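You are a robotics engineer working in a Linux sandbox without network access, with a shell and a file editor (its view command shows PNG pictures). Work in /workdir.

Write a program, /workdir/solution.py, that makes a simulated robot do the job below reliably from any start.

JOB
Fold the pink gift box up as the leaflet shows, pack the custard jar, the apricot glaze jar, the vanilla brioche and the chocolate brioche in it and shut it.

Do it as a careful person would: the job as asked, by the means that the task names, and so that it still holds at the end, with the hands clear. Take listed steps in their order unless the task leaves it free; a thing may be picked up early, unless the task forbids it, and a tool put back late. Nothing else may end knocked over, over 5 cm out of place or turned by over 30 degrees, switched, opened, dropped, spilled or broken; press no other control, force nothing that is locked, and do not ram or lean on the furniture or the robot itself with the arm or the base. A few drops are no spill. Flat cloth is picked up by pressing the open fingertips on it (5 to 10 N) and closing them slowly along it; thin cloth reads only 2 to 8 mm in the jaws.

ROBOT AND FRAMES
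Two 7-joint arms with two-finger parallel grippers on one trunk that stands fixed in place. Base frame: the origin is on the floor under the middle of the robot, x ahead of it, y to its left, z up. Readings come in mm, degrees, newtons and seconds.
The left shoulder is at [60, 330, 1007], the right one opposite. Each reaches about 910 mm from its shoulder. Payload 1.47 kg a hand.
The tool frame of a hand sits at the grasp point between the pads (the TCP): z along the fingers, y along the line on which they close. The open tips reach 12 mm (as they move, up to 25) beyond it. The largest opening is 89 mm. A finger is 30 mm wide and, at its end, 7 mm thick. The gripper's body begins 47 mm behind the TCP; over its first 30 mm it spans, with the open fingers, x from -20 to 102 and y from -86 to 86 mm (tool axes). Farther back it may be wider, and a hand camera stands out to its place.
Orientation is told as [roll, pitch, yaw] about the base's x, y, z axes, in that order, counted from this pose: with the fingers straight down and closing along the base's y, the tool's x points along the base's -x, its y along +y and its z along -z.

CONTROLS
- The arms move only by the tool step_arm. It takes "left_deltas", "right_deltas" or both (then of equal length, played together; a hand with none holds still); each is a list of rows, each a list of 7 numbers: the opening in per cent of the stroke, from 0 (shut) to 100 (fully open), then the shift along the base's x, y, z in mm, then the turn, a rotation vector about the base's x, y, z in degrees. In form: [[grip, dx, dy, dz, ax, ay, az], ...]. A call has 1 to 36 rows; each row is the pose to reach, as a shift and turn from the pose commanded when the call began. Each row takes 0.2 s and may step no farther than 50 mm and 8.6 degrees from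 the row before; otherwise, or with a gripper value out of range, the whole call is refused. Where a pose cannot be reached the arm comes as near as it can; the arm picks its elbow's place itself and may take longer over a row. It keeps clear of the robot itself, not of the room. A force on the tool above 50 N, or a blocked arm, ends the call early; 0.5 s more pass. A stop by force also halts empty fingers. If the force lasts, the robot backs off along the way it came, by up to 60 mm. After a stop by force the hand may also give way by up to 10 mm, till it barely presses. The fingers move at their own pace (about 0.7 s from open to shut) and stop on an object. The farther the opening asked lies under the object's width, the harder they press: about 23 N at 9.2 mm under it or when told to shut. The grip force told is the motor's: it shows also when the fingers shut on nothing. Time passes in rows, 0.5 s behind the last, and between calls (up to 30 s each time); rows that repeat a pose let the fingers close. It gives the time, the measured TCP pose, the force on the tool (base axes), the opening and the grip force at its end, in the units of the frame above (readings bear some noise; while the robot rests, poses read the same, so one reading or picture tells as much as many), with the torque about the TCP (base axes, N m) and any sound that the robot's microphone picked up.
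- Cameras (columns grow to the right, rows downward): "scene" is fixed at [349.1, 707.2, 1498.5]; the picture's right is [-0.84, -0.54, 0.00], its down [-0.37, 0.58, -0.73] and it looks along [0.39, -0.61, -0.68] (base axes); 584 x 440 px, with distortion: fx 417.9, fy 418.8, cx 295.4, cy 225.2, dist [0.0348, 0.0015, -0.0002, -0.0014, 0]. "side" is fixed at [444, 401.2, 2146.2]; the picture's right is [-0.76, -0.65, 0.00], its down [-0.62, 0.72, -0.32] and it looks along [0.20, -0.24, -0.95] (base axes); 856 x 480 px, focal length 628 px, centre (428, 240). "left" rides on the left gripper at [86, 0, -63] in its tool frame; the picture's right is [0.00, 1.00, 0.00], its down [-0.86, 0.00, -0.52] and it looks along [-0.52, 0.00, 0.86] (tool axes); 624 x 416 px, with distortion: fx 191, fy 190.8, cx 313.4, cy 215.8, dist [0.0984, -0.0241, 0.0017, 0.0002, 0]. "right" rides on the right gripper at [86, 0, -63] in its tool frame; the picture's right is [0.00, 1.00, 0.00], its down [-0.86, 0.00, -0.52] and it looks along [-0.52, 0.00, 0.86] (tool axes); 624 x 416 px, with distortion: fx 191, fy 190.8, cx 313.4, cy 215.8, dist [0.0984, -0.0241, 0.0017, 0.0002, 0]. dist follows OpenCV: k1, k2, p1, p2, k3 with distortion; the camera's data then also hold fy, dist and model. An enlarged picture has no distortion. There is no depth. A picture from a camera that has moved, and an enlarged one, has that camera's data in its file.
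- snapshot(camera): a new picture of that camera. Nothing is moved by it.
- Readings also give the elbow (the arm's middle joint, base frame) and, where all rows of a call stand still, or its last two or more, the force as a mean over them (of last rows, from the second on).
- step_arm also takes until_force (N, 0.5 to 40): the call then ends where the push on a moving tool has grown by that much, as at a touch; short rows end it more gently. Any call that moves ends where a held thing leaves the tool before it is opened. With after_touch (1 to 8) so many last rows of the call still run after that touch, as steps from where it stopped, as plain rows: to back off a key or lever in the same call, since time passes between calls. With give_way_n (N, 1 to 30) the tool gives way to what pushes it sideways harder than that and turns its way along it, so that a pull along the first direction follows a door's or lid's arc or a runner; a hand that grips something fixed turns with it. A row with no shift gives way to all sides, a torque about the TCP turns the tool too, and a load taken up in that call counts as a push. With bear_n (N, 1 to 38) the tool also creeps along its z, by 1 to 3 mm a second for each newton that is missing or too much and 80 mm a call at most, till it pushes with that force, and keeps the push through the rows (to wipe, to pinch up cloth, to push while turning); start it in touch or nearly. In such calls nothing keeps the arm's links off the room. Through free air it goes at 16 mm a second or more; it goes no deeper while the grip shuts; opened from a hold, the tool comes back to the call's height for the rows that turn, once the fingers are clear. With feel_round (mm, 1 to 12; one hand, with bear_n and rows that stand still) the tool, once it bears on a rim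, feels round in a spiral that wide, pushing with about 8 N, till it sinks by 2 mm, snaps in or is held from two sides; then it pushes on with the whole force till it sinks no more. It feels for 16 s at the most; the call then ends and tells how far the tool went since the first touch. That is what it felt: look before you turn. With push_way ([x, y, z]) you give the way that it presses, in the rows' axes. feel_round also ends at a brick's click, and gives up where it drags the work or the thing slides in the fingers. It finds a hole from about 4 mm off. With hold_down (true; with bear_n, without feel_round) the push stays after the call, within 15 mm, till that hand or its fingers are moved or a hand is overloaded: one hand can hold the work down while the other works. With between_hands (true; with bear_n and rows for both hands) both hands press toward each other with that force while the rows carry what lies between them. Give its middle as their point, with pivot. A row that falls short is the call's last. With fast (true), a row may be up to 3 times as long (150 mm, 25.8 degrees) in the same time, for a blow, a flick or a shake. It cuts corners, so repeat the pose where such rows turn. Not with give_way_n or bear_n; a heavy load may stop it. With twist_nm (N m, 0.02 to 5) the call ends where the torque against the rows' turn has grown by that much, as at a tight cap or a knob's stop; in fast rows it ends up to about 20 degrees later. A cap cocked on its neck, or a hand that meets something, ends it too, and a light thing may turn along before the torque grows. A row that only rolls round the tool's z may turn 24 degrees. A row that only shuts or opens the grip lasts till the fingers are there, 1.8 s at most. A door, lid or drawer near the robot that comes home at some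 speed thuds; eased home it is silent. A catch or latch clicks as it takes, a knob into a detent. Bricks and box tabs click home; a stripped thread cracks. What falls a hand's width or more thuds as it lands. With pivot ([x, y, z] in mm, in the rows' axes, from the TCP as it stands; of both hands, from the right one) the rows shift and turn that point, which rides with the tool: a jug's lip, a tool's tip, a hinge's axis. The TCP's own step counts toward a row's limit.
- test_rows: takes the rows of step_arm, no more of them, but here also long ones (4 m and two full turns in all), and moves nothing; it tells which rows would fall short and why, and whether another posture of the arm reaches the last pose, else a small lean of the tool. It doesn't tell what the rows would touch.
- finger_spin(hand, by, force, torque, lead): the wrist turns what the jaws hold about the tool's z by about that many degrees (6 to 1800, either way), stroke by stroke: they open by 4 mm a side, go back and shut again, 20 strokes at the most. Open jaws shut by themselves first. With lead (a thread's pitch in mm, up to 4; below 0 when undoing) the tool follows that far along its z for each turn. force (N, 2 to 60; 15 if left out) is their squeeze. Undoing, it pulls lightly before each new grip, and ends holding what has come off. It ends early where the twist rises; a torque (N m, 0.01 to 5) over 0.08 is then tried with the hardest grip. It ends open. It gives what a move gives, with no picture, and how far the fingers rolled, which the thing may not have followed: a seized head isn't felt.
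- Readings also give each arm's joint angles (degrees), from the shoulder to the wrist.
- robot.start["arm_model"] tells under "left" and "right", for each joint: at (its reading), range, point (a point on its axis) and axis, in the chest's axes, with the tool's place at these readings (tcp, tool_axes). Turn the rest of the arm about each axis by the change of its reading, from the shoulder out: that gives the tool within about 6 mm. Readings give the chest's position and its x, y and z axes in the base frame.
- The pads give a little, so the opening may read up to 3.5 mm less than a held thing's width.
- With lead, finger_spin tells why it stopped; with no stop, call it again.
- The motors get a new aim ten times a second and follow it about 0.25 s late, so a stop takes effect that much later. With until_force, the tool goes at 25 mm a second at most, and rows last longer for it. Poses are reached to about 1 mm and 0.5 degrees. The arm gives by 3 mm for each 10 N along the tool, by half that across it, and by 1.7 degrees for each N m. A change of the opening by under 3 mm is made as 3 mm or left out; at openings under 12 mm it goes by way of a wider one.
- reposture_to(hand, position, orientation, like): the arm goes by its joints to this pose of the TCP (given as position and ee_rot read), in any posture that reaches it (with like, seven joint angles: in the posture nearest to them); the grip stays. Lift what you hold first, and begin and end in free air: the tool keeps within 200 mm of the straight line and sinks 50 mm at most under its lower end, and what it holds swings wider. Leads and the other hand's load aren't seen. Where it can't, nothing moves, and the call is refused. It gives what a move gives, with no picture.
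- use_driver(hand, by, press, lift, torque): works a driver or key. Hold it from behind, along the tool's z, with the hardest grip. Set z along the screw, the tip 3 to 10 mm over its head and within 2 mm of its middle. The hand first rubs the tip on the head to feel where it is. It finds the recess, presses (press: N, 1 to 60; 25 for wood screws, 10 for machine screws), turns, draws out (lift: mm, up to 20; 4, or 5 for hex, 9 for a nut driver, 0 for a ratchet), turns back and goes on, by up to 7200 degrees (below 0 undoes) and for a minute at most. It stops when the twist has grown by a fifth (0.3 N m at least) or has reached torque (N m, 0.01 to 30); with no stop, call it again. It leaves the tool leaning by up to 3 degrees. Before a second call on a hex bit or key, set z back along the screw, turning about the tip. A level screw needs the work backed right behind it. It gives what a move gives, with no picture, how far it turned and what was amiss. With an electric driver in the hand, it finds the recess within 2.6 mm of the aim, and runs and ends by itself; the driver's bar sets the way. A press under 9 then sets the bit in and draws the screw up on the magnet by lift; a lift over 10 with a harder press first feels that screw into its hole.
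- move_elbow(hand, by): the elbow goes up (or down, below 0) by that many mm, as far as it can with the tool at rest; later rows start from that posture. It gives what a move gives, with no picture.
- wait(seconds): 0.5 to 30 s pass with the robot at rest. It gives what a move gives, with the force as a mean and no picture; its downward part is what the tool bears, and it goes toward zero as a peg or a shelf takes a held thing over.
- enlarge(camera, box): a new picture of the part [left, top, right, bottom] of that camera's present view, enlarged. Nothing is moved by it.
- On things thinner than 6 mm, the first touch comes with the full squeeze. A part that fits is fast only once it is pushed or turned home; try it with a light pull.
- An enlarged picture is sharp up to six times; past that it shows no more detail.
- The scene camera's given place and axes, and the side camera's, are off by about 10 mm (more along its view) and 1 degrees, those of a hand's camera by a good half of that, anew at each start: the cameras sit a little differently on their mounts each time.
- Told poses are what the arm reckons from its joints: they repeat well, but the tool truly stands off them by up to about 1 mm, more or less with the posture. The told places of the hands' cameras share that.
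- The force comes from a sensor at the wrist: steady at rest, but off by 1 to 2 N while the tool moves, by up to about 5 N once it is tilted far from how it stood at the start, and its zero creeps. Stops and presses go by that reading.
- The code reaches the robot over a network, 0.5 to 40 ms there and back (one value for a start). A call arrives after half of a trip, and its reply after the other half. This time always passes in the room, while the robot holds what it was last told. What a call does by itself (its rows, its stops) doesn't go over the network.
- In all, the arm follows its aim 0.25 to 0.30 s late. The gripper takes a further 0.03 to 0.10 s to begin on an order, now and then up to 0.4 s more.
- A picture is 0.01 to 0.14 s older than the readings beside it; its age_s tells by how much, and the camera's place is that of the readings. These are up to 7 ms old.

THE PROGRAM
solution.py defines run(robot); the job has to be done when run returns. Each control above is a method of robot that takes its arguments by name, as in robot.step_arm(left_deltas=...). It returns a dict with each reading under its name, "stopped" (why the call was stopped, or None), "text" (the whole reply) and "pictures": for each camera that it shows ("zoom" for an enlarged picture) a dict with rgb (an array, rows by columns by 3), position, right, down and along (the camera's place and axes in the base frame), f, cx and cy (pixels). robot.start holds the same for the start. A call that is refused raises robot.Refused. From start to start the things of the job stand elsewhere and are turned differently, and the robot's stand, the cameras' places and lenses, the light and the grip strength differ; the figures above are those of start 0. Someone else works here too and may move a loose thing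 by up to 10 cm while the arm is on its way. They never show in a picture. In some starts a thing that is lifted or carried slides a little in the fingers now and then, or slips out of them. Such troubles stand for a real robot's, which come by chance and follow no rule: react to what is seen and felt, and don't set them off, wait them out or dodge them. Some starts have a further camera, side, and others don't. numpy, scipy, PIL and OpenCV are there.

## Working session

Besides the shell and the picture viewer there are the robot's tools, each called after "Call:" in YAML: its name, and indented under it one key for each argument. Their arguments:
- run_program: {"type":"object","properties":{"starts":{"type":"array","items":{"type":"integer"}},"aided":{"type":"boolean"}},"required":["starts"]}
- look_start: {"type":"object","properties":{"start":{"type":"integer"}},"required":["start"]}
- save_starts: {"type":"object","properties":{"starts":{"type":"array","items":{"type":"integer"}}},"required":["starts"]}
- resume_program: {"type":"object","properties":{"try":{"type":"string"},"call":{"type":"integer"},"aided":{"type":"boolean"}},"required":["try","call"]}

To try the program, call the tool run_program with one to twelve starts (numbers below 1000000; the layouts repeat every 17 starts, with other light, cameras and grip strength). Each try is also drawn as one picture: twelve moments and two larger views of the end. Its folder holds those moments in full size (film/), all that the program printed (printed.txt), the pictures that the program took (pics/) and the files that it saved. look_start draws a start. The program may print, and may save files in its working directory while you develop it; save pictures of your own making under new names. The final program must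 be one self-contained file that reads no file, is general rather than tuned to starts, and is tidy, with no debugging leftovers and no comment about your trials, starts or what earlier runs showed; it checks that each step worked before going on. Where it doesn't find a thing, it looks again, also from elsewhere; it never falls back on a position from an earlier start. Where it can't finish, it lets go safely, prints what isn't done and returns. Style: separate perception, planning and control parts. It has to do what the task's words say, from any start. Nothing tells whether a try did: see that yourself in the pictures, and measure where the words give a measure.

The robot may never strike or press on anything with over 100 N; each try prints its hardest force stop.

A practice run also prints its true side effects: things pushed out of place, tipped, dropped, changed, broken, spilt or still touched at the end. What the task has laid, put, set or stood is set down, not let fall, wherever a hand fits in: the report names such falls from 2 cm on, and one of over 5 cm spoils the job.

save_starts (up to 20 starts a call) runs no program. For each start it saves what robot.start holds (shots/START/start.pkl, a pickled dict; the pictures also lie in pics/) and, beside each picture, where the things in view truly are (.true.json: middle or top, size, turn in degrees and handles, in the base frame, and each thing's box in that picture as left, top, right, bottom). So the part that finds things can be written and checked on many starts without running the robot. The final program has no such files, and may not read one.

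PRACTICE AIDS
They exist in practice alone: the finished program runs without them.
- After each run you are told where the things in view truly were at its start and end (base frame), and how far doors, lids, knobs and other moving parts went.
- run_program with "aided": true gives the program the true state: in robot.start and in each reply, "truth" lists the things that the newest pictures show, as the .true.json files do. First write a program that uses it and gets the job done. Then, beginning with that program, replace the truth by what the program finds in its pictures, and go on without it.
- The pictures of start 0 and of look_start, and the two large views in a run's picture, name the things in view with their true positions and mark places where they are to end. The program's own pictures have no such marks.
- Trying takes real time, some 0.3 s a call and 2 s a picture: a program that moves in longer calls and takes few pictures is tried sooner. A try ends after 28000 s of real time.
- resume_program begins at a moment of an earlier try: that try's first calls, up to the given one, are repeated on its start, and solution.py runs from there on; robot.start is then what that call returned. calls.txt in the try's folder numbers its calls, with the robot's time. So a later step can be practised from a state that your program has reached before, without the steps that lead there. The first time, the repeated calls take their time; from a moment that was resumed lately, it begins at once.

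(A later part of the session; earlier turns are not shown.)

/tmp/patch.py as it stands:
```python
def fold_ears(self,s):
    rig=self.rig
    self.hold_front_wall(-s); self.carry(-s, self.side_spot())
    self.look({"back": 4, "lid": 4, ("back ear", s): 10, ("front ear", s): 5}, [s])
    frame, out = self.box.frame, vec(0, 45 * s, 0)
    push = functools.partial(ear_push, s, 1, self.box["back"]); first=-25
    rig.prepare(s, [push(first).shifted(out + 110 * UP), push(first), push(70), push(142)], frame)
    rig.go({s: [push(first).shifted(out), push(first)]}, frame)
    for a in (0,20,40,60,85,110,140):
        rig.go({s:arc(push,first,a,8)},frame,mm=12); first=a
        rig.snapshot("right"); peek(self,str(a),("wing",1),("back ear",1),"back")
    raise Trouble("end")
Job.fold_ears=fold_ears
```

```bash
cd /workdir; rm -f /tmp/patch.py; cat build.sh; wc -l parts/*; cat parts/1_geometry.py
```

```text
#!/bin/bash
# build.sh LAST [state.pkl]  -> development build ; build.sh final
cd /workdir
if [ "$1" = final ]; then cat parts/[1-7]_*.py > solution.py; else
cat parts/[1-6]_*.py parts/dev.py > solution.py
python3 -c "import sys; print('LAST=$1'); print('RESUME=',repr(open('$2','rb').read()) if '$2' else None)" >> solution.py
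[ -f /tmp/patch.py ] && cat /tmp/patch.py >> solution.py
fi
python3 -m py_compile solution.py && wc -l solution.py
  215 parts/1_geometry.py
  291 parts/2_perception.py
  109 parts/3_things.py
  357 parts/4_planning.py
  234 parts/5_control.py
  455 parts/6_job.py
   67 parts/dev.py
 1728 total
"""Fold the pink gift box, pack two jars and two brioches in it and shut it.

Parts: geometry and the model of the box, perception, planning, control, the steps of the job.
Lengths are in mm, angles in degrees, forces in N.  The box's own frame has its origin on the
table under the middle of the bottom panel, u toward the lid, v to the left and z up.
"""
import functools
import itertools
import re

import cv2
import numpy as np
from scipy.spatial.transform import Rotation

# ======================================================================================
# Geometry
# ======================================================================================

LEFT, RIGHT = 1, -1
SIDES = (LEFT, RIGHT)
NAME = {LEFT: "left", RIGHT: "right"}
UP = np.array([0.0, 0.0, 1.0])
TOOL_DOWN = np.diag([-1.0, 1.0, -1.0])


class Trouble(Exception):
    """A step did not come out as it should."""


def cos(deg):
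    return np.cos(np.radians(deg))


def sin(deg):
    return np.sin(np.radians(deg))


def vec(*values):
    return np.array(values, float)


def unit(v):
    v = np.asarray(v, float)
    return v / np.linalg.norm(v)


def wrap(deg):
    return (deg + 180.0) % 360.0 - 180.0


def rot(axis, deg):
    x, y, z = unit(axis)
    k = np.array([[0, -z, y], [z, 0, -x], [-y, x, 0]])
    return np.eye(3) + sin(deg) * k + (1 - cos(deg)) * k @ k


def from_rotvec(deg):
    return Rotation.from_rotvec(np.radians(deg)).as_matrix()


def to_rotvec(matrix):
    return np.degrees(Rotation.from_matrix(matrix).as_rotvec())


def axes(z, x):
    """The right-handed axes with this z, and an x as near as can be to the given one."""
    z, x = unit(z), np.asarray(x, float)
    x = unit(x - z * (x @ z))
    return np.column_stack([x, np.cross(z, x), z])


def lean(azimuth, deg):
    """The direction that points down and by deg toward the azimuth."""
    return vec(cos(azimuth) * sin(deg), sin(azimuth) * sin(deg), -cos(deg))


def sweep(first, last, step):
    return np.linspace(first, last, int(abs(last - first) / step) + 2)


def lookup(table, x):
    """The row of a table, interpolated at x in its first column."""
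    columns = np.array(table, float).T
    return [np.interp(x, columns[0], column) for column in columns[1:]]


def tip_length(opening):
    """How far the fingertips reach beyond the TCP."""
    return 55 * np.cos(np.arcsin((opening / 2 - 9) / 55)) - 29.9


class Pose:
    """Place, axes and opening of a hand."""

    def __init__(self, p, R, w):
        self.p, self.R, self.w = np.array(p, float), np.array(R, float), float(w)

    def shifted(self, d):
        return Pose(self.p + np.asarray(d, float), self.R, self.w)

    def opened(self, w):
        return Pose(self.p, self.R, w)

    def turned(self, axis, deg, about):
        turn = rot(axis, deg)
        return Pose(about + turn @ (self.p - about), turn @ self.R, self.w)

    def backed(self, distance):
        return self.shifted(-distance * self.R[:, 2])


class Frame:
    """An upright frame on the table."""

    def __init__(self, x, y, z, yaw):
        self.o, self.yaw, self.R = vec(x, y, z), yaw, rot(UP, yaw)

    def point(self, p):
        return np.asarray(p, float) @ self.R.T + self.o

    def local(self, p):
        return (np.asarray(p, float) - self.o) @ self.R

    def pose(self, q):
        return Pose(self.point(q.p), self.R @ q.R, q.w)

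    def local_pose(self, q):
        return Pose(self.local(q.p), self.R.T @ q.R, q.w)


# ======================================================================================
# The box: panels of the flat blank and how they hinge
# ======================================================================================

CARD = 3.0
MID = CARD / 2


def rectangle(u0, u1, v0, v1):
    return [(u0, v0), (u1, v0), (u1, v1), (u0, v1)]


def mirrored(outline, ku, kv):
    return [(ku * u, kv * v) for u, v in outline]


def blank_panels():
    """name: (parent, point on the hinge, direction away from it, outline), parents first."""
    ear = [(66, 100), (66, 154), (70, 158.5), (116, 158.5), (129.5, 134), (132, 100)]
    wing = [(136.5, 92), (138, 100), (143, 112), (152, 124), (168, 139), (189, 152.5), (229, 152.5), (251, 92)]
    tuck = [(258, 87), (300, 87), (311, 84), (319, 76), (322, 65)]
    inner = [(-60.5, 181.5), (60.5, 181.5), (58, 250), (-58, 250)]
    panels = {
        "bottom": (None, None, None, rectangle(-64, 64, -103, 103)),
        "front": ("bottom", (-64, 0), (-1, 0), rectangle(-134, -64, -100, 100)),
        "back": ("bottom", (64, 0), (1, 0), rectangle(64, 134, -100, 100)),
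        "lid": ("back", (134, 0), (1, 0), rectangle(134, 258, -92, 92)),
        "tuck": ("lid", (258, 0), (1, 0), tuck + mirrored(tuck[::-1], 1, -1)),
    }
    for s in SIDES:
        out = (0, s)
        panels["front ear", s] = ("front", (0, 100 * s), out, mirrored(ear, -1, s))
        panels["back ear", s] = ("back", (0, 100 * s), out, mirrored(ear, 1, s))
        panels["wing", s] = ("lid", (0, 92 * s), out, mirrored(wing, 1, s))
        panels["outer", s] = ("bottom", (0, 103 * s), out, mirrored(rectangle(-64.5, 64.5, 103, 174.5), 1, s))
        panels["top", s] = (("outer", s), (0, 174.5 * s), out, mirrored(rectangle(-61, 61, 174.5, 181.5), 1, s))
        panels["inner", s] = (("top", s), (0, 181.5 * s), out, mirrored(inner, 1, s))
    return panels


PANELS = blank_panels()


def panel_frames(folds):
    """Rotation and shift of each panel from the flat blank, for these fold angles."""
    frames = {}
    for name, (parent, hinge, away, _) in PANELS.items():
        if parent is None:
            frames[name] = (np.eye(3), np.zeros(3))
        elif not folds.get(name):
            frames[name] = frames[parent]
        else:
            turn, pivot = rot((away[1], -away[0], 0), folds[name]), vec(*hinge, MID)
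            R, t = frames[parent]
            frames[name] = (R @ turn, R @ (pivot - turn @ pivot) + t)
    return frames


class Box:
    """What is known of the box: its place ("x", "y", "z", "yaw") and each panel's fold angle."""

    def __init__(self, values):
        self.values = dict(values)

    def __getitem__(self, key):
        return self.values.get(key, 0.0)

    def but(self, changes):
        return Box({**self.values, **changes})

    def at(self, frame):
        return self.but({"x": frame.o[0], "y": frame.o[1], "yaw": frame.yaw})

    @property
    def frame(self):
        return Frame(self["x"], self["y"], self["z"], self["yaw"])

    def frames(self):
        """Rotation and shift of each panel from the flat blank into the base frame."""
        f = self.frame
        return {name: (f.R @ R, f.point(t)) for name, (R, t) in panel_frames(self.values).items()}

    def corners(self):
        return np.vstack([np.array([(u, v, MID) for u, v in PANELS[name][3]]) @ R.T + t
                          for name, (R, t) in self.frames().items()])
```

```bash
cd /workdir; cat parts/2_perception.py parts/3_things.py
```

```text
# ======================================================================================
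# Perception: pictures
# ======================================================================================

PINK = 0.055


def sample(image, pixels):
    """The image's values at these (column, row) places, of any shape."""
    flat = np.asarray(pixels, np.float32).reshape(-1, 2)
    padded = np.pad(flat, ((0, -len(flat) % 256), (0, 0))).reshape(-1, 256, 2)
    values = cv2.remap(image, padded, None, cv2.INTER_LINEAR, borderMode=cv2.BORDER_REPLICATE)
    return values.reshape(-1, *image.shape[2:])[:len(flat)].reshape(pixels.shape[:-1] + image.shape[2:])


class View:
    """One picture with its camera.  A mount is the camera's shift and turn off its told place."""

    def __init__(self, camera, picture, mount=np.zeros(6)):
        self.camera = camera
        self.rgb = np.asarray(picture["rgb"], np.float32)
        self.size = vec(self.rgb.shape[1], self.rgb.shape[0])
        self.told_p = np.array(picture["position"], float)
        self.told_R = axes(picture["along"], picture["right"])
        self.focal = vec(picture["f"], picture.get("fy") or picture["f"])
        self.centre = vec(picture["cx"], picture["cy"])
        self.dist = np.array(picture.get("dist") if picture.get("dist") is not None else np.zeros(5), float)
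        self.set_mount(mount)
        self.smooth = cv2.GaussianBlur(self.rgb, (0, 0), 0.8)
        self.light = self.smooth.sum(axis=2)
        magenta = self.smooth[..., 0] + self.smooth[..., 2] - 2 * self.smooth[..., 1]
        ratio = magenta / (self.light + 30)
        plain = ratio[(ratio < PINK) & (self.light > 150)]
        self.magenta = magenta - np.float32(np.median(plain) if plain.size else 0) * self.light
        self.pink = self.magenta / (self.light + 30)
        self.warmth = (self.smooth[..., 0] - self.smooth[..., 2]) / (self.light + 30)
        self.hidden = np.zeros(self.light.shape, np.float32)
        self.coarse = None
        if camera in NAME.values():
            self.hide_own_fingers()

    def set_mount(self, mount):
        self.p = self.told_p + self.told_R @ mount[:3]
        self.R = self.told_R @ from_rotvec(mount[3:])

    def depth(self, points):
        return (points - self.p) @ self.R[:, 2]

    def project(self, points):
        c = (np.asarray(points, float) - self.p) @ self.R
        n = c[..., :2] / np.maximum(c[..., 2:], 1.0)
        x, y, r2 = n[..., 0], n[..., 1], np.minimum((n ** 2).sum(axis=-1), 4.0)
        k1, k2, p1, p2, k3 = self.dist
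        tangential = np.stack([2 * p1 * x * y + p2 * (r2 + 2 * x * x), p1 * (r2 + 2 * y * y) + 2 * p2 * x * y], -1)
        return (n * (1 + r2 * (k1 + r2 * (k2 + r2 * k3)))[..., None] + tangential) * self.focal + self.centre

    def shows(self, points, margin=3):
        """Which points lie in the picture and are not hidden by the robot."""
        px = self.project(points)
        inside = (px > margin).all(axis=-1) & (px < self.size - 1 - margin).all(axis=-1)
        return inside & (self.depth(points) > 25) & (sample(self.hidden, np.clip(px, -9, 9999)) < 0.1)

    def hide_own_fingers(self):
        dark = cv2.morphologyEx((self.smooth.max(axis=2) < 62).astype(np.uint8), cv2.MORPH_OPEN, np.ones((5, 5)))
        dark[:int(0.55 * self.size[1])] = 0
        patches = cv2.connectedComponents(dark)[1]
        dark[~np.isin(patches, patches[int(0.9 * self.size[1]):])] = 0
        self.hidden[cv2.dilate(dark, np.ones((9, 9))) > 0] = 1
        self.hidden[int(0.93 * self.size[1]):] = 1

    def hide_balls(self, balls):
        """Leave out what lies behind these (x, y, z, radius) balls."""
        for ball in balls:
            away = np.linalg.norm(ball[:3] - self.p)
            if away > ball[3] and self.depth(ball[:3]) > 0.25 * away:
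                ring = axes(ball[:3] - self.p, self.R[:, 0] + 0.3 * self.R[:, 1])
                turn = np.arange(0, 360, 30)
                rim = ball[:3] + ball[3] * (np.outer(cos(turn), ring[:, 0]) + np.outer(sin(turn), ring[:, 1]))
                cv2.fillPoly(self.hidden, [np.clip(self.project(rim), -3000, 3000).astype(np.int32)], 1)

    def coarse_masks(self):
        """At half size: which pixels are not hidden, and which are pink."""
        if self.coarse is None:
            size = tuple(int(x * 0.5) for x in self.size)
            hidden, pink = (cv2.resize(x, size, interpolation=cv2.INTER_AREA) for x in (self.hidden, self.pink))
            self.coarse = (hidden < 0.1, (pink > PINK) & (cv2.resize(self.warmth, size) < 0.2))
        return self.coarse

    def from_above(self, image, xs, ys, z):
        """The image laid on a level plane, and which of its cells the picture shows."""
        grid = np.stack(np.broadcast_arrays(xs[:, None], ys[None, :], z), axis=-1).astype(float)
        return sample(image, np.clip(self.project(grid), -9, 9999)), self.shows(grid)


# ======================================================================================
# Perception: the box, by its pink outline
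# ======================================================================================

def outline_samples(step=7.0):
    """For each panel: points along its outline, their outward normals, and which lie on a hinge."""
    samples = {}
    for name, (_, hinge, away, outline) in PANELS.items():
        corners, points, normals = np.array(outline, float), [], []
        for a, b in zip(corners, np.roll(corners, -1, axis=0)):
            count = max(1, int(round(np.linalg.norm(b - a) / step)))
            normal = unit([b[1] - a[1], a[0] - b[0]])
            points += [a + (b - a) * (i + 0.5) / count for i in range(count)]
            normals += [normal * np.sign(normal @ (a - corners.mean(axis=0)))] * count
        points = np.array(points)
        hinges = [panel[1:3] for other, panel in PANELS.items() if panel[0] and name in (other, panel[0])]
        hinged = np.any([abs((points - h) @ d) < 0.1 for h, d in hinges], axis=0)
        samples[name] = (points, np.array(normals), hinged)
    return samples


SAMPLES = outline_samples()
SAMPLE_PANEL = np.concatenate([[i] * len(s[0]) for i, s in enumerate(SAMPLES.values())])
SAMPLE_AT, SAMPLE_OUT, SAMPLE_HINGED = (np.concatenate([s[k] for s in SAMPLES.values()]) for k in range(3))


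def outline_points(frames, eye):
    """The outline samples in the base frame, on the faces turned to the eye, and their directions."""
    R = np.array([f[0] for f in frames.values()])[SAMPLE_PANEL]
    t = np.array([f[1] for f in frames.values()])[SAMPLE_PANEL]
    middle = np.einsum("nij,nj->ni", R[:, :, :2], SAMPLE_AT) + MID * R[:, :, 2] + t
    out = np.einsum("nij,nj->ni", R[:, :, :2], SAMPLE_OUT)
    along = np.cross(R[:, :, 2], out)
    face = R[:, :, 2] * np.sign(((eye - middle) * R[:, :, 2]).sum(axis=1))[:, None]
    grazing = np.cross(along, eye - middle)
    grazing *= (np.sign((grazing * out).sum(axis=1)) / np.linalg.norm(grazing, axis=1))[:, None]
    return middle + MID * np.where(SAMPLE_HINGED[:, None], grazing, face), along, out


def silhouette(view, box, scale=1.0):
    """The pixels that the box would cover."""
    mask = np.zeros((int(view.size[1] * scale), int(view.size[0] * scale)), np.uint8)
    points = outline_points(box.frames(), view.p)[0]
    pixels = np.clip((view.project(points) + 0.5) * scale - 0.5, -3000, 3000)
    ahead = view.depth(points) > 15
    for i in range(len(PANELS)):
        own = (SAMPLE_PANEL == i) & ahead
        if own.sum() > 2:
            cv2.fillPoly(mask, [np.round(pixels[own] * 8).astype(np.int32)], 1, shift=3)
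    return mask


def find_edges(view, box, reach):
    """Look, within reach mm of the box's outline, for where the pink ends.

    Gives the samples expected to show, their normals in the picture, and the edges (nan: none).
    """
    points, along, out = outline_points(box.frames(), view.p)
    pixels = view.project(points)
    normal = (view.project(points + along) - pixels) @ np.array([[0.0, 1.0], [-1.0, 0.0]])
    length = np.linalg.norm(normal, axis=1) + 1e-9
    outward = ((view.project(points + out) - pixels) * normal).sum(axis=1) / length
    normal *= (np.sign(outward) / length)[:, None]
    pixel = view.depth(points) / view.focal[0]
    cover, spots = silhouette(view, box).astype(np.float32), np.clip(pixels, -9, 9999)
    free = sum(sample(cover, spots + k * normal) for k in (2.5, 5.0)) < 0.1
    solid = sample(cover, spots - 4.0 * normal) > 0.9
    index = np.flatnonzero(free & solid & view.shows(points, 6) & (abs(outward) * pixel > 0.12))
    if not len(index):
        return index, np.zeros((0, 2)), np.zeros((0, 2))
    pixels, normal, span = pixels[index], normal[index], np.clip(reach / pixel[index], 2.5, 40)
    steps = np.arange(-np.ceil(span.max()) - 3, np.ceil(span.max()) + 4)
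    line = pixels[:, None] + steps[None, :, None] * normal[:, None]
    magenta, pink, hidden = (sample(image, line) for image in (view.magenta, view.pink, view.hidden))
    drop = magenta[:, :-2] - magenta[:, 2:]
    before, fall, after = drop[:, 1:-3], drop[:, 2:-2], drop[:, 3:-1]
    edge = ((fall >= before) & (fall > after) & (fall > 0.25 * magenta[:, :-6]) & (pink[:, :-6] > PINK)
            & (pink[:, 6:] < PINK) & (hidden[:, 6:] < 0.1) & (abs(steps[3:-3]) <= span[:, None]))
    best, rows = np.where(edge, abs(steps[3:-3]), 999).argmin(axis=1), np.arange(len(index))
    a, b, c = before[rows, best], fall[rows, best], after[rows, best]
    offset = steps[3:-3][best] + 0.5 * (c - a) / np.maximum(2 * b - a - c, 1e-6)
    return index, normal, pixels + normal * np.where(edge[rows, best], offset, np.nan)[:, None]


def fit_box(views, box, doubt, mounts=None, reaches=(25, 18, 12, 8, 5, 4, 3, 3)):
    """Fit the values named in doubt (with how far each may be off) to the pink outline.

    With mounts, those of the views' cameras are fitted too, in place.
    """
    keys = list(doubt)
    cameras = sorted({view.camera for view in views}) if mounts is not None else []
    spread = np.r_[[doubt[k] for k in keys], [x for c in cameras for x in MOUNT_DOUBT[c]]]
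    prior = np.r_[[box[k] for k in keys], np.zeros(6 * len(cameras))]
    x = np.r_[prior[:len(keys)], [m for c in cameras for m in mounts[c]]]

    def unpack(values):
        for i, camera in enumerate(cameras):
            mounts[camera] = values[len(keys) + 6 * i:][:6].copy()
        for view in views if cameras else []:
            view.set_mount(mounts[view.camera])
        return box.but(dict(zip(keys, values)))

    def misses(values, matches):
        frames = unpack(values).frames()
        return np.concatenate([
            ((view.project(outline_points(frames, view.p)[0][index]) - edges) * normal).sum(axis=1)
            for view, (index, normal, edges) in zip(views, matches)])

    for reach in reaches:
        matches = [find_edges(view, unpack(x), reach) for view in views]
        matches = [tuple(part[np.isfinite(m[2][:, 0])] for part in m) for m in matches]
        miss = misses(x, matches)
        if len(miss) < 12:
            break
        slope = np.column_stack([(misses(x + 0.05 * e, matches) - miss) / 0.05 for e in np.eye(len(x))])
        step = np.zeros(len(x))
        for _ in range(4):
            weight = 1 / (1 + ((miss + slope @ step) / (reach / 4)) ** 2) / (reach / 3) ** 2
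            step = -np.linalg.solve(slope.T @ (weight[:, None] * slope) + np.diag(spread ** -2.0),
                                    slope.T @ (weight * miss) + (x - prior) / spread ** 2)
        x = x + step
    return unpack(x)


MOUNT_DOUBT = {"left": [5] * 3 + [0.6] * 3, "right": [5] * 3 + [0.6] * 3, "scene": [15] * 3 + [1.2] * 3}


def agreement(views, box, panels=None, within=3.0):
    """The share of the outline (of these panels) that is found where it is expected, and its count."""
    wanted = [i for i, name in enumerate(PANELS) if panels is None or name in panels]
    found = []
    for view in views:
        index, _, edges = find_edges(view, box, within)
        found += list(np.isfinite(edges[np.isin(SAMPLE_PANEL[index], wanted), 0]))
    return (np.mean(found) if found else 0.0), len(found)


def mismatch(views, box):
    """The share of the box's pixels in which the pictures and the model differ about pink."""
    wrong = area = 0
    for view in views:
        model, (seen, pink) = silhouette(view, box, 0.5) > 0, view.coarse_masks()
        wrong += np.count_nonzero(seen & (pink != model))
        area += np.count_nonzero(seen & (pink | model))
    return wrong / max(area, 1)


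def search_box(views, box, doubt):
    """Step the values named in doubt, from far steps to near ones, while the pictures fit better."""
    def cost(trial):
        return mismatch(views, trial) + 2e-4 * sum(((trial[k] - box[k]) / doubt[k]) ** 2 for k in doubt)

    best, least = box, cost(box)
    for share in (2.0, 1.0, 0.5, 0.25):
        for _ in range(6):
            before = best
            for key, way in itertools.product(doubt, (1, -1)):
                trial = best.but({key: best[key] + way * share * doubt[key]})
                if cost(trial) < least:
                    best, least = trial, cost(trial)
            if best is before:
                break
    return best


def refit_box(views, box, doubt):
    """The box near where it is expected or, if it does not show there, wherever it has got to."""
    fitted = fit_box(views, search_box(views, box, doubt), doubt)
    if agreement(views, fitted)[0] < 0.75:
        wide = {**doubt, "x": 40, "y": 40, "yaw": 15}
        other = fit_box(views, search_box(views, search_box(views, box, wide), wide), wide)
        if agreement(views, other)[0] > agreement(views, fitted)[0]:
            return other
    return fitted


def search_flat_blank(views, heights):
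    """Where the flat blank lies, at its best match over all places, turns and these heights."""
    cell, best = 6.0, (-np.inf, None)
    xs, ys, around = np.arange(-150, 1350, cell), np.arange(-800, 1100, cell), int(350 / cell)
    shapes = {}
    for yaw in range(-180, 180, 4):
        shape = np.zeros((2 * around + 1,) * 2, np.uint8)
        for panel in PANELS.values():
            corners = np.array(panel[3]) @ rot(UP, yaw)[:2, :2].T / cell + around
            cv2.fillPoly(shape, [np.round(corners[:, ::-1]).astype(np.int32)], 1)
        shapes[yaw] = (2.0 * shape - cv2.dilate(shape, np.ones((9, 9)))).astype(np.float32)
    for z in heights:
        laid = [view.from_above(view.pink, xs, ys, z + CARD) for view in views]
        votes = sum(np.where(pink > PINK, 1.0, -1.0) * seen for pink, seen in laid).astype(np.float32)
        for yaw, shape in shapes.items():
            _, score, _, (j, i) = cv2.minMaxLoc(cv2.matchTemplate(votes, shape, cv2.TM_CCORR))
            if score > best[0]:
                best = (score, Box({"x": xs[i + around], "y": ys[j + around], "z": z, "yaw": yaw}))
    return best[1]


# ======================================================================================
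# Perception: the table's edge, the board and what stands on it
# ======================================================================================

BOARD_SIDE, BOARD_HEIGHT = 180.0, 12.0
ITEM_HEIGHT = 44.0


def find_table_edge(views, box):
    """A frame on the table's front edge, its x across the table, where the grey top gives way to the floor."""
    xs, ys = np.arange(box["x"] - 400, box["x"] + 40), np.arange(box["y"] - 520, box["y"] + 440, 8.0)
    spots = []
    for view in views:
        warmth, seen = view.from_above(view.warmth, xs, ys, box["z"])
        seen &= view.from_above(view.pink, xs, ys, box["z"])[0] < PINK / 2
        warmth = cv2.blur(warmth, (1, 5))
        floor, top = warmth[:-24], warmth[24:]
        clear = cv2.erode(seen.astype(np.uint8), np.ones((33, 1)))[12:-12] > 0
        half = (floor + top) / 2
        passes = (warmth[12:-12] > half) & (warmth[13:-11] <= half)
        overlooked = (xs[12:-12] < view.p[0] - 5)[:, None]
        i, j = np.nonzero(clear & passes & overlooked & (floor - top > 0.03) & (floor < 0.16))
        spots += [(xs[a + 12] + 0.5, ys[b] - box["y"]) for a, b in zip(i, j)]
    if len(spots) < 20:
        return None
    x, y = np.array(spots).T
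    trials = [(slope, np.histogram(x - slope * y, np.arange(xs[0] - 200, xs[-1] + 200, 2.0)))
              for slope in np.linspace(-0.3, 0.3, 121)]
    slope, (counts, bins) = max(trials, key=lambda t: np.convolve(t[1][0], [1, 2, 1], "same").max())
    near = abs(x - slope * y - bins[np.convolve(counts, [1, 2, 1], "same").argmax()] - 1) < 4
    if near.sum() < 20:
        return None
    slope, offset = np.polyfit(y[near], x[near], 1)
    return Frame(offset - slope * box["y"], 0, box["z"], -np.degrees(np.arctan(slope)))


def find_board(views, table):
    """The corners of the wooden board, or None."""
    cell = 3.0
    xs, ys = np.arange(table.o[0] - 30, 1100, cell), np.arange(-800, 800, cell)
    wood = seen_by = 0
    for view in views:
        warmth, seen = view.from_above(view.warmth, xs, ys, table.o[2] + BOARD_HEIGHT)
        wood = wood + (seen & (warmth > 0.16) & (view.from_above(view.pink, xs, ys, table.o[2])[0] < PINK))
        seen_by = seen_by + seen
    mask = cv2.morphologyEx((wood > 0.55 * np.maximum(seen_by, 1)).astype(np.uint8), cv2.MORPH_CLOSE, np.ones((7, 7)))
    best = (0.35, None)
    for contour in cv2.findContours(mask, cv2.RETR_EXTERNAL, cv2.CHAIN_APPROX_SIMPLE)[0]:
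        rect = cv2.minAreaRect(contour)
        misfit = max(abs(side * cell / BOARD_SIDE - 1) for side in rect[1])
        if misfit < best[0]:
            best = (misfit, cv2.boxPoints(rect)[:, ::-1] * cell + (xs[0], ys[0]))
    return best[1]


def ramp(values, nought, one):
    return np.clip((values - nought) / (one - nought), 0, 1)


def colours(view):
    """For each colour of the items, how far each pixel has it (0 to 1), judged against the grey table."""
    log = np.log(view.smooth + 4)
    tone = np.stack([log[..., 0] - log[..., 1], log[..., 1] - log[..., 2], log[..., 1]], axis=-1)
    grey = (abs(tone[..., 0]) < 0.12) & (abs(tone[..., 1]) < 0.2) & (view.hidden < 0.1) & (view.light > 100)
    red, yellow, light = np.moveaxis(tone - (np.median(tone[grey], axis=0) if grey.any() else 0), -1, 0)
    rich, orange = ramp(yellow, 0.44, 0.58), ramp(red, 0.27, 0.33)
    return {"white": ramp(light, 0.12, 0.36) * ramp(abs(red), 0.16, 0.1) * ramp(abs(yellow), 0.3, 0.16),
            "gold": rich * (1 - orange), "crust": rich * orange, "cocoa": ramp(yellow, 0.52, 0.36) * ramp(light, 0.3, 0.1)}


class Item:
    """A thing to pack.  Its marks are (colour, height, ring that has the colour, ring that has not)."""

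    def __init__(self, name, width, squeeze, tilt, slot, marks):
        self.name, self.width, self.squeeze, self.tilt, self.slot, self.marks = name, width, squeeze, tilt, slot, marks

    def holds(self, opening):
        """Whether jaws that were told to squeeze and read this opening have the item between them."""
        return max(self.squeeze + 1, self.width - 10) < opening < self.width + 3


def jar(name, lid, v):
    return Item(name, 45, 30, 40, (33, v), [(lid, 44, (0, 21.5), (23.5, 30))])


def brioche(name, topping, v):
    return Item(name, 54, 45, 25, (-22, v), [("crust", 23, (15, 25.5), (28, 34)), (topping, 41, (0, 8), (13, 18))])


ITEMS = [jar("custard jar", "white", 40), jar("apricot glaze jar", "gold", -40),
         brioche("vanilla brioche", "gold", 40), brioche("chocolate brioche", "cocoa", -40)]


def find_item(views, item, near, reach, floor):
    """The foot of the item, standing upright at the height floor within reach of near, or None."""
    cell, half, scores = 1.5, 24, []
    xs, ys = (np.arange(c - reach - half * cell, c + reach + (half + 0.5) * cell, cell) for c in near[:2])
    radius = cell * np.hypot(*np.mgrid[-half:half + 1, -half:half + 1])
    for colour, height, *rings in item.marks:
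        laid = [view.from_above(colours(view)[colour], xs, ys, floor + height) for view in views]
        votes = sum((value - 0.5) * seen for value, seen in laid) / np.maximum(sum(seen for _, seen in laid), 1)
        inside, outside = ((radius >= low) & (radius <= high) for low, high in rings)
        shape = inside / inside.sum() - outside / outside.sum()
        scores.append(cv2.matchTemplate(votes.astype(np.float32), shape.astype(np.float32), cv2.TM_CCORR))
    score = np.prod(np.maximum(scores, 0), axis=0) ** (1 / len(scores))
    i, j = np.unravel_index(score.argmax(), score.shape)
    return vec(xs[i + half], ys[j + half], floor) if score[i, j] > 0.5 else None
```

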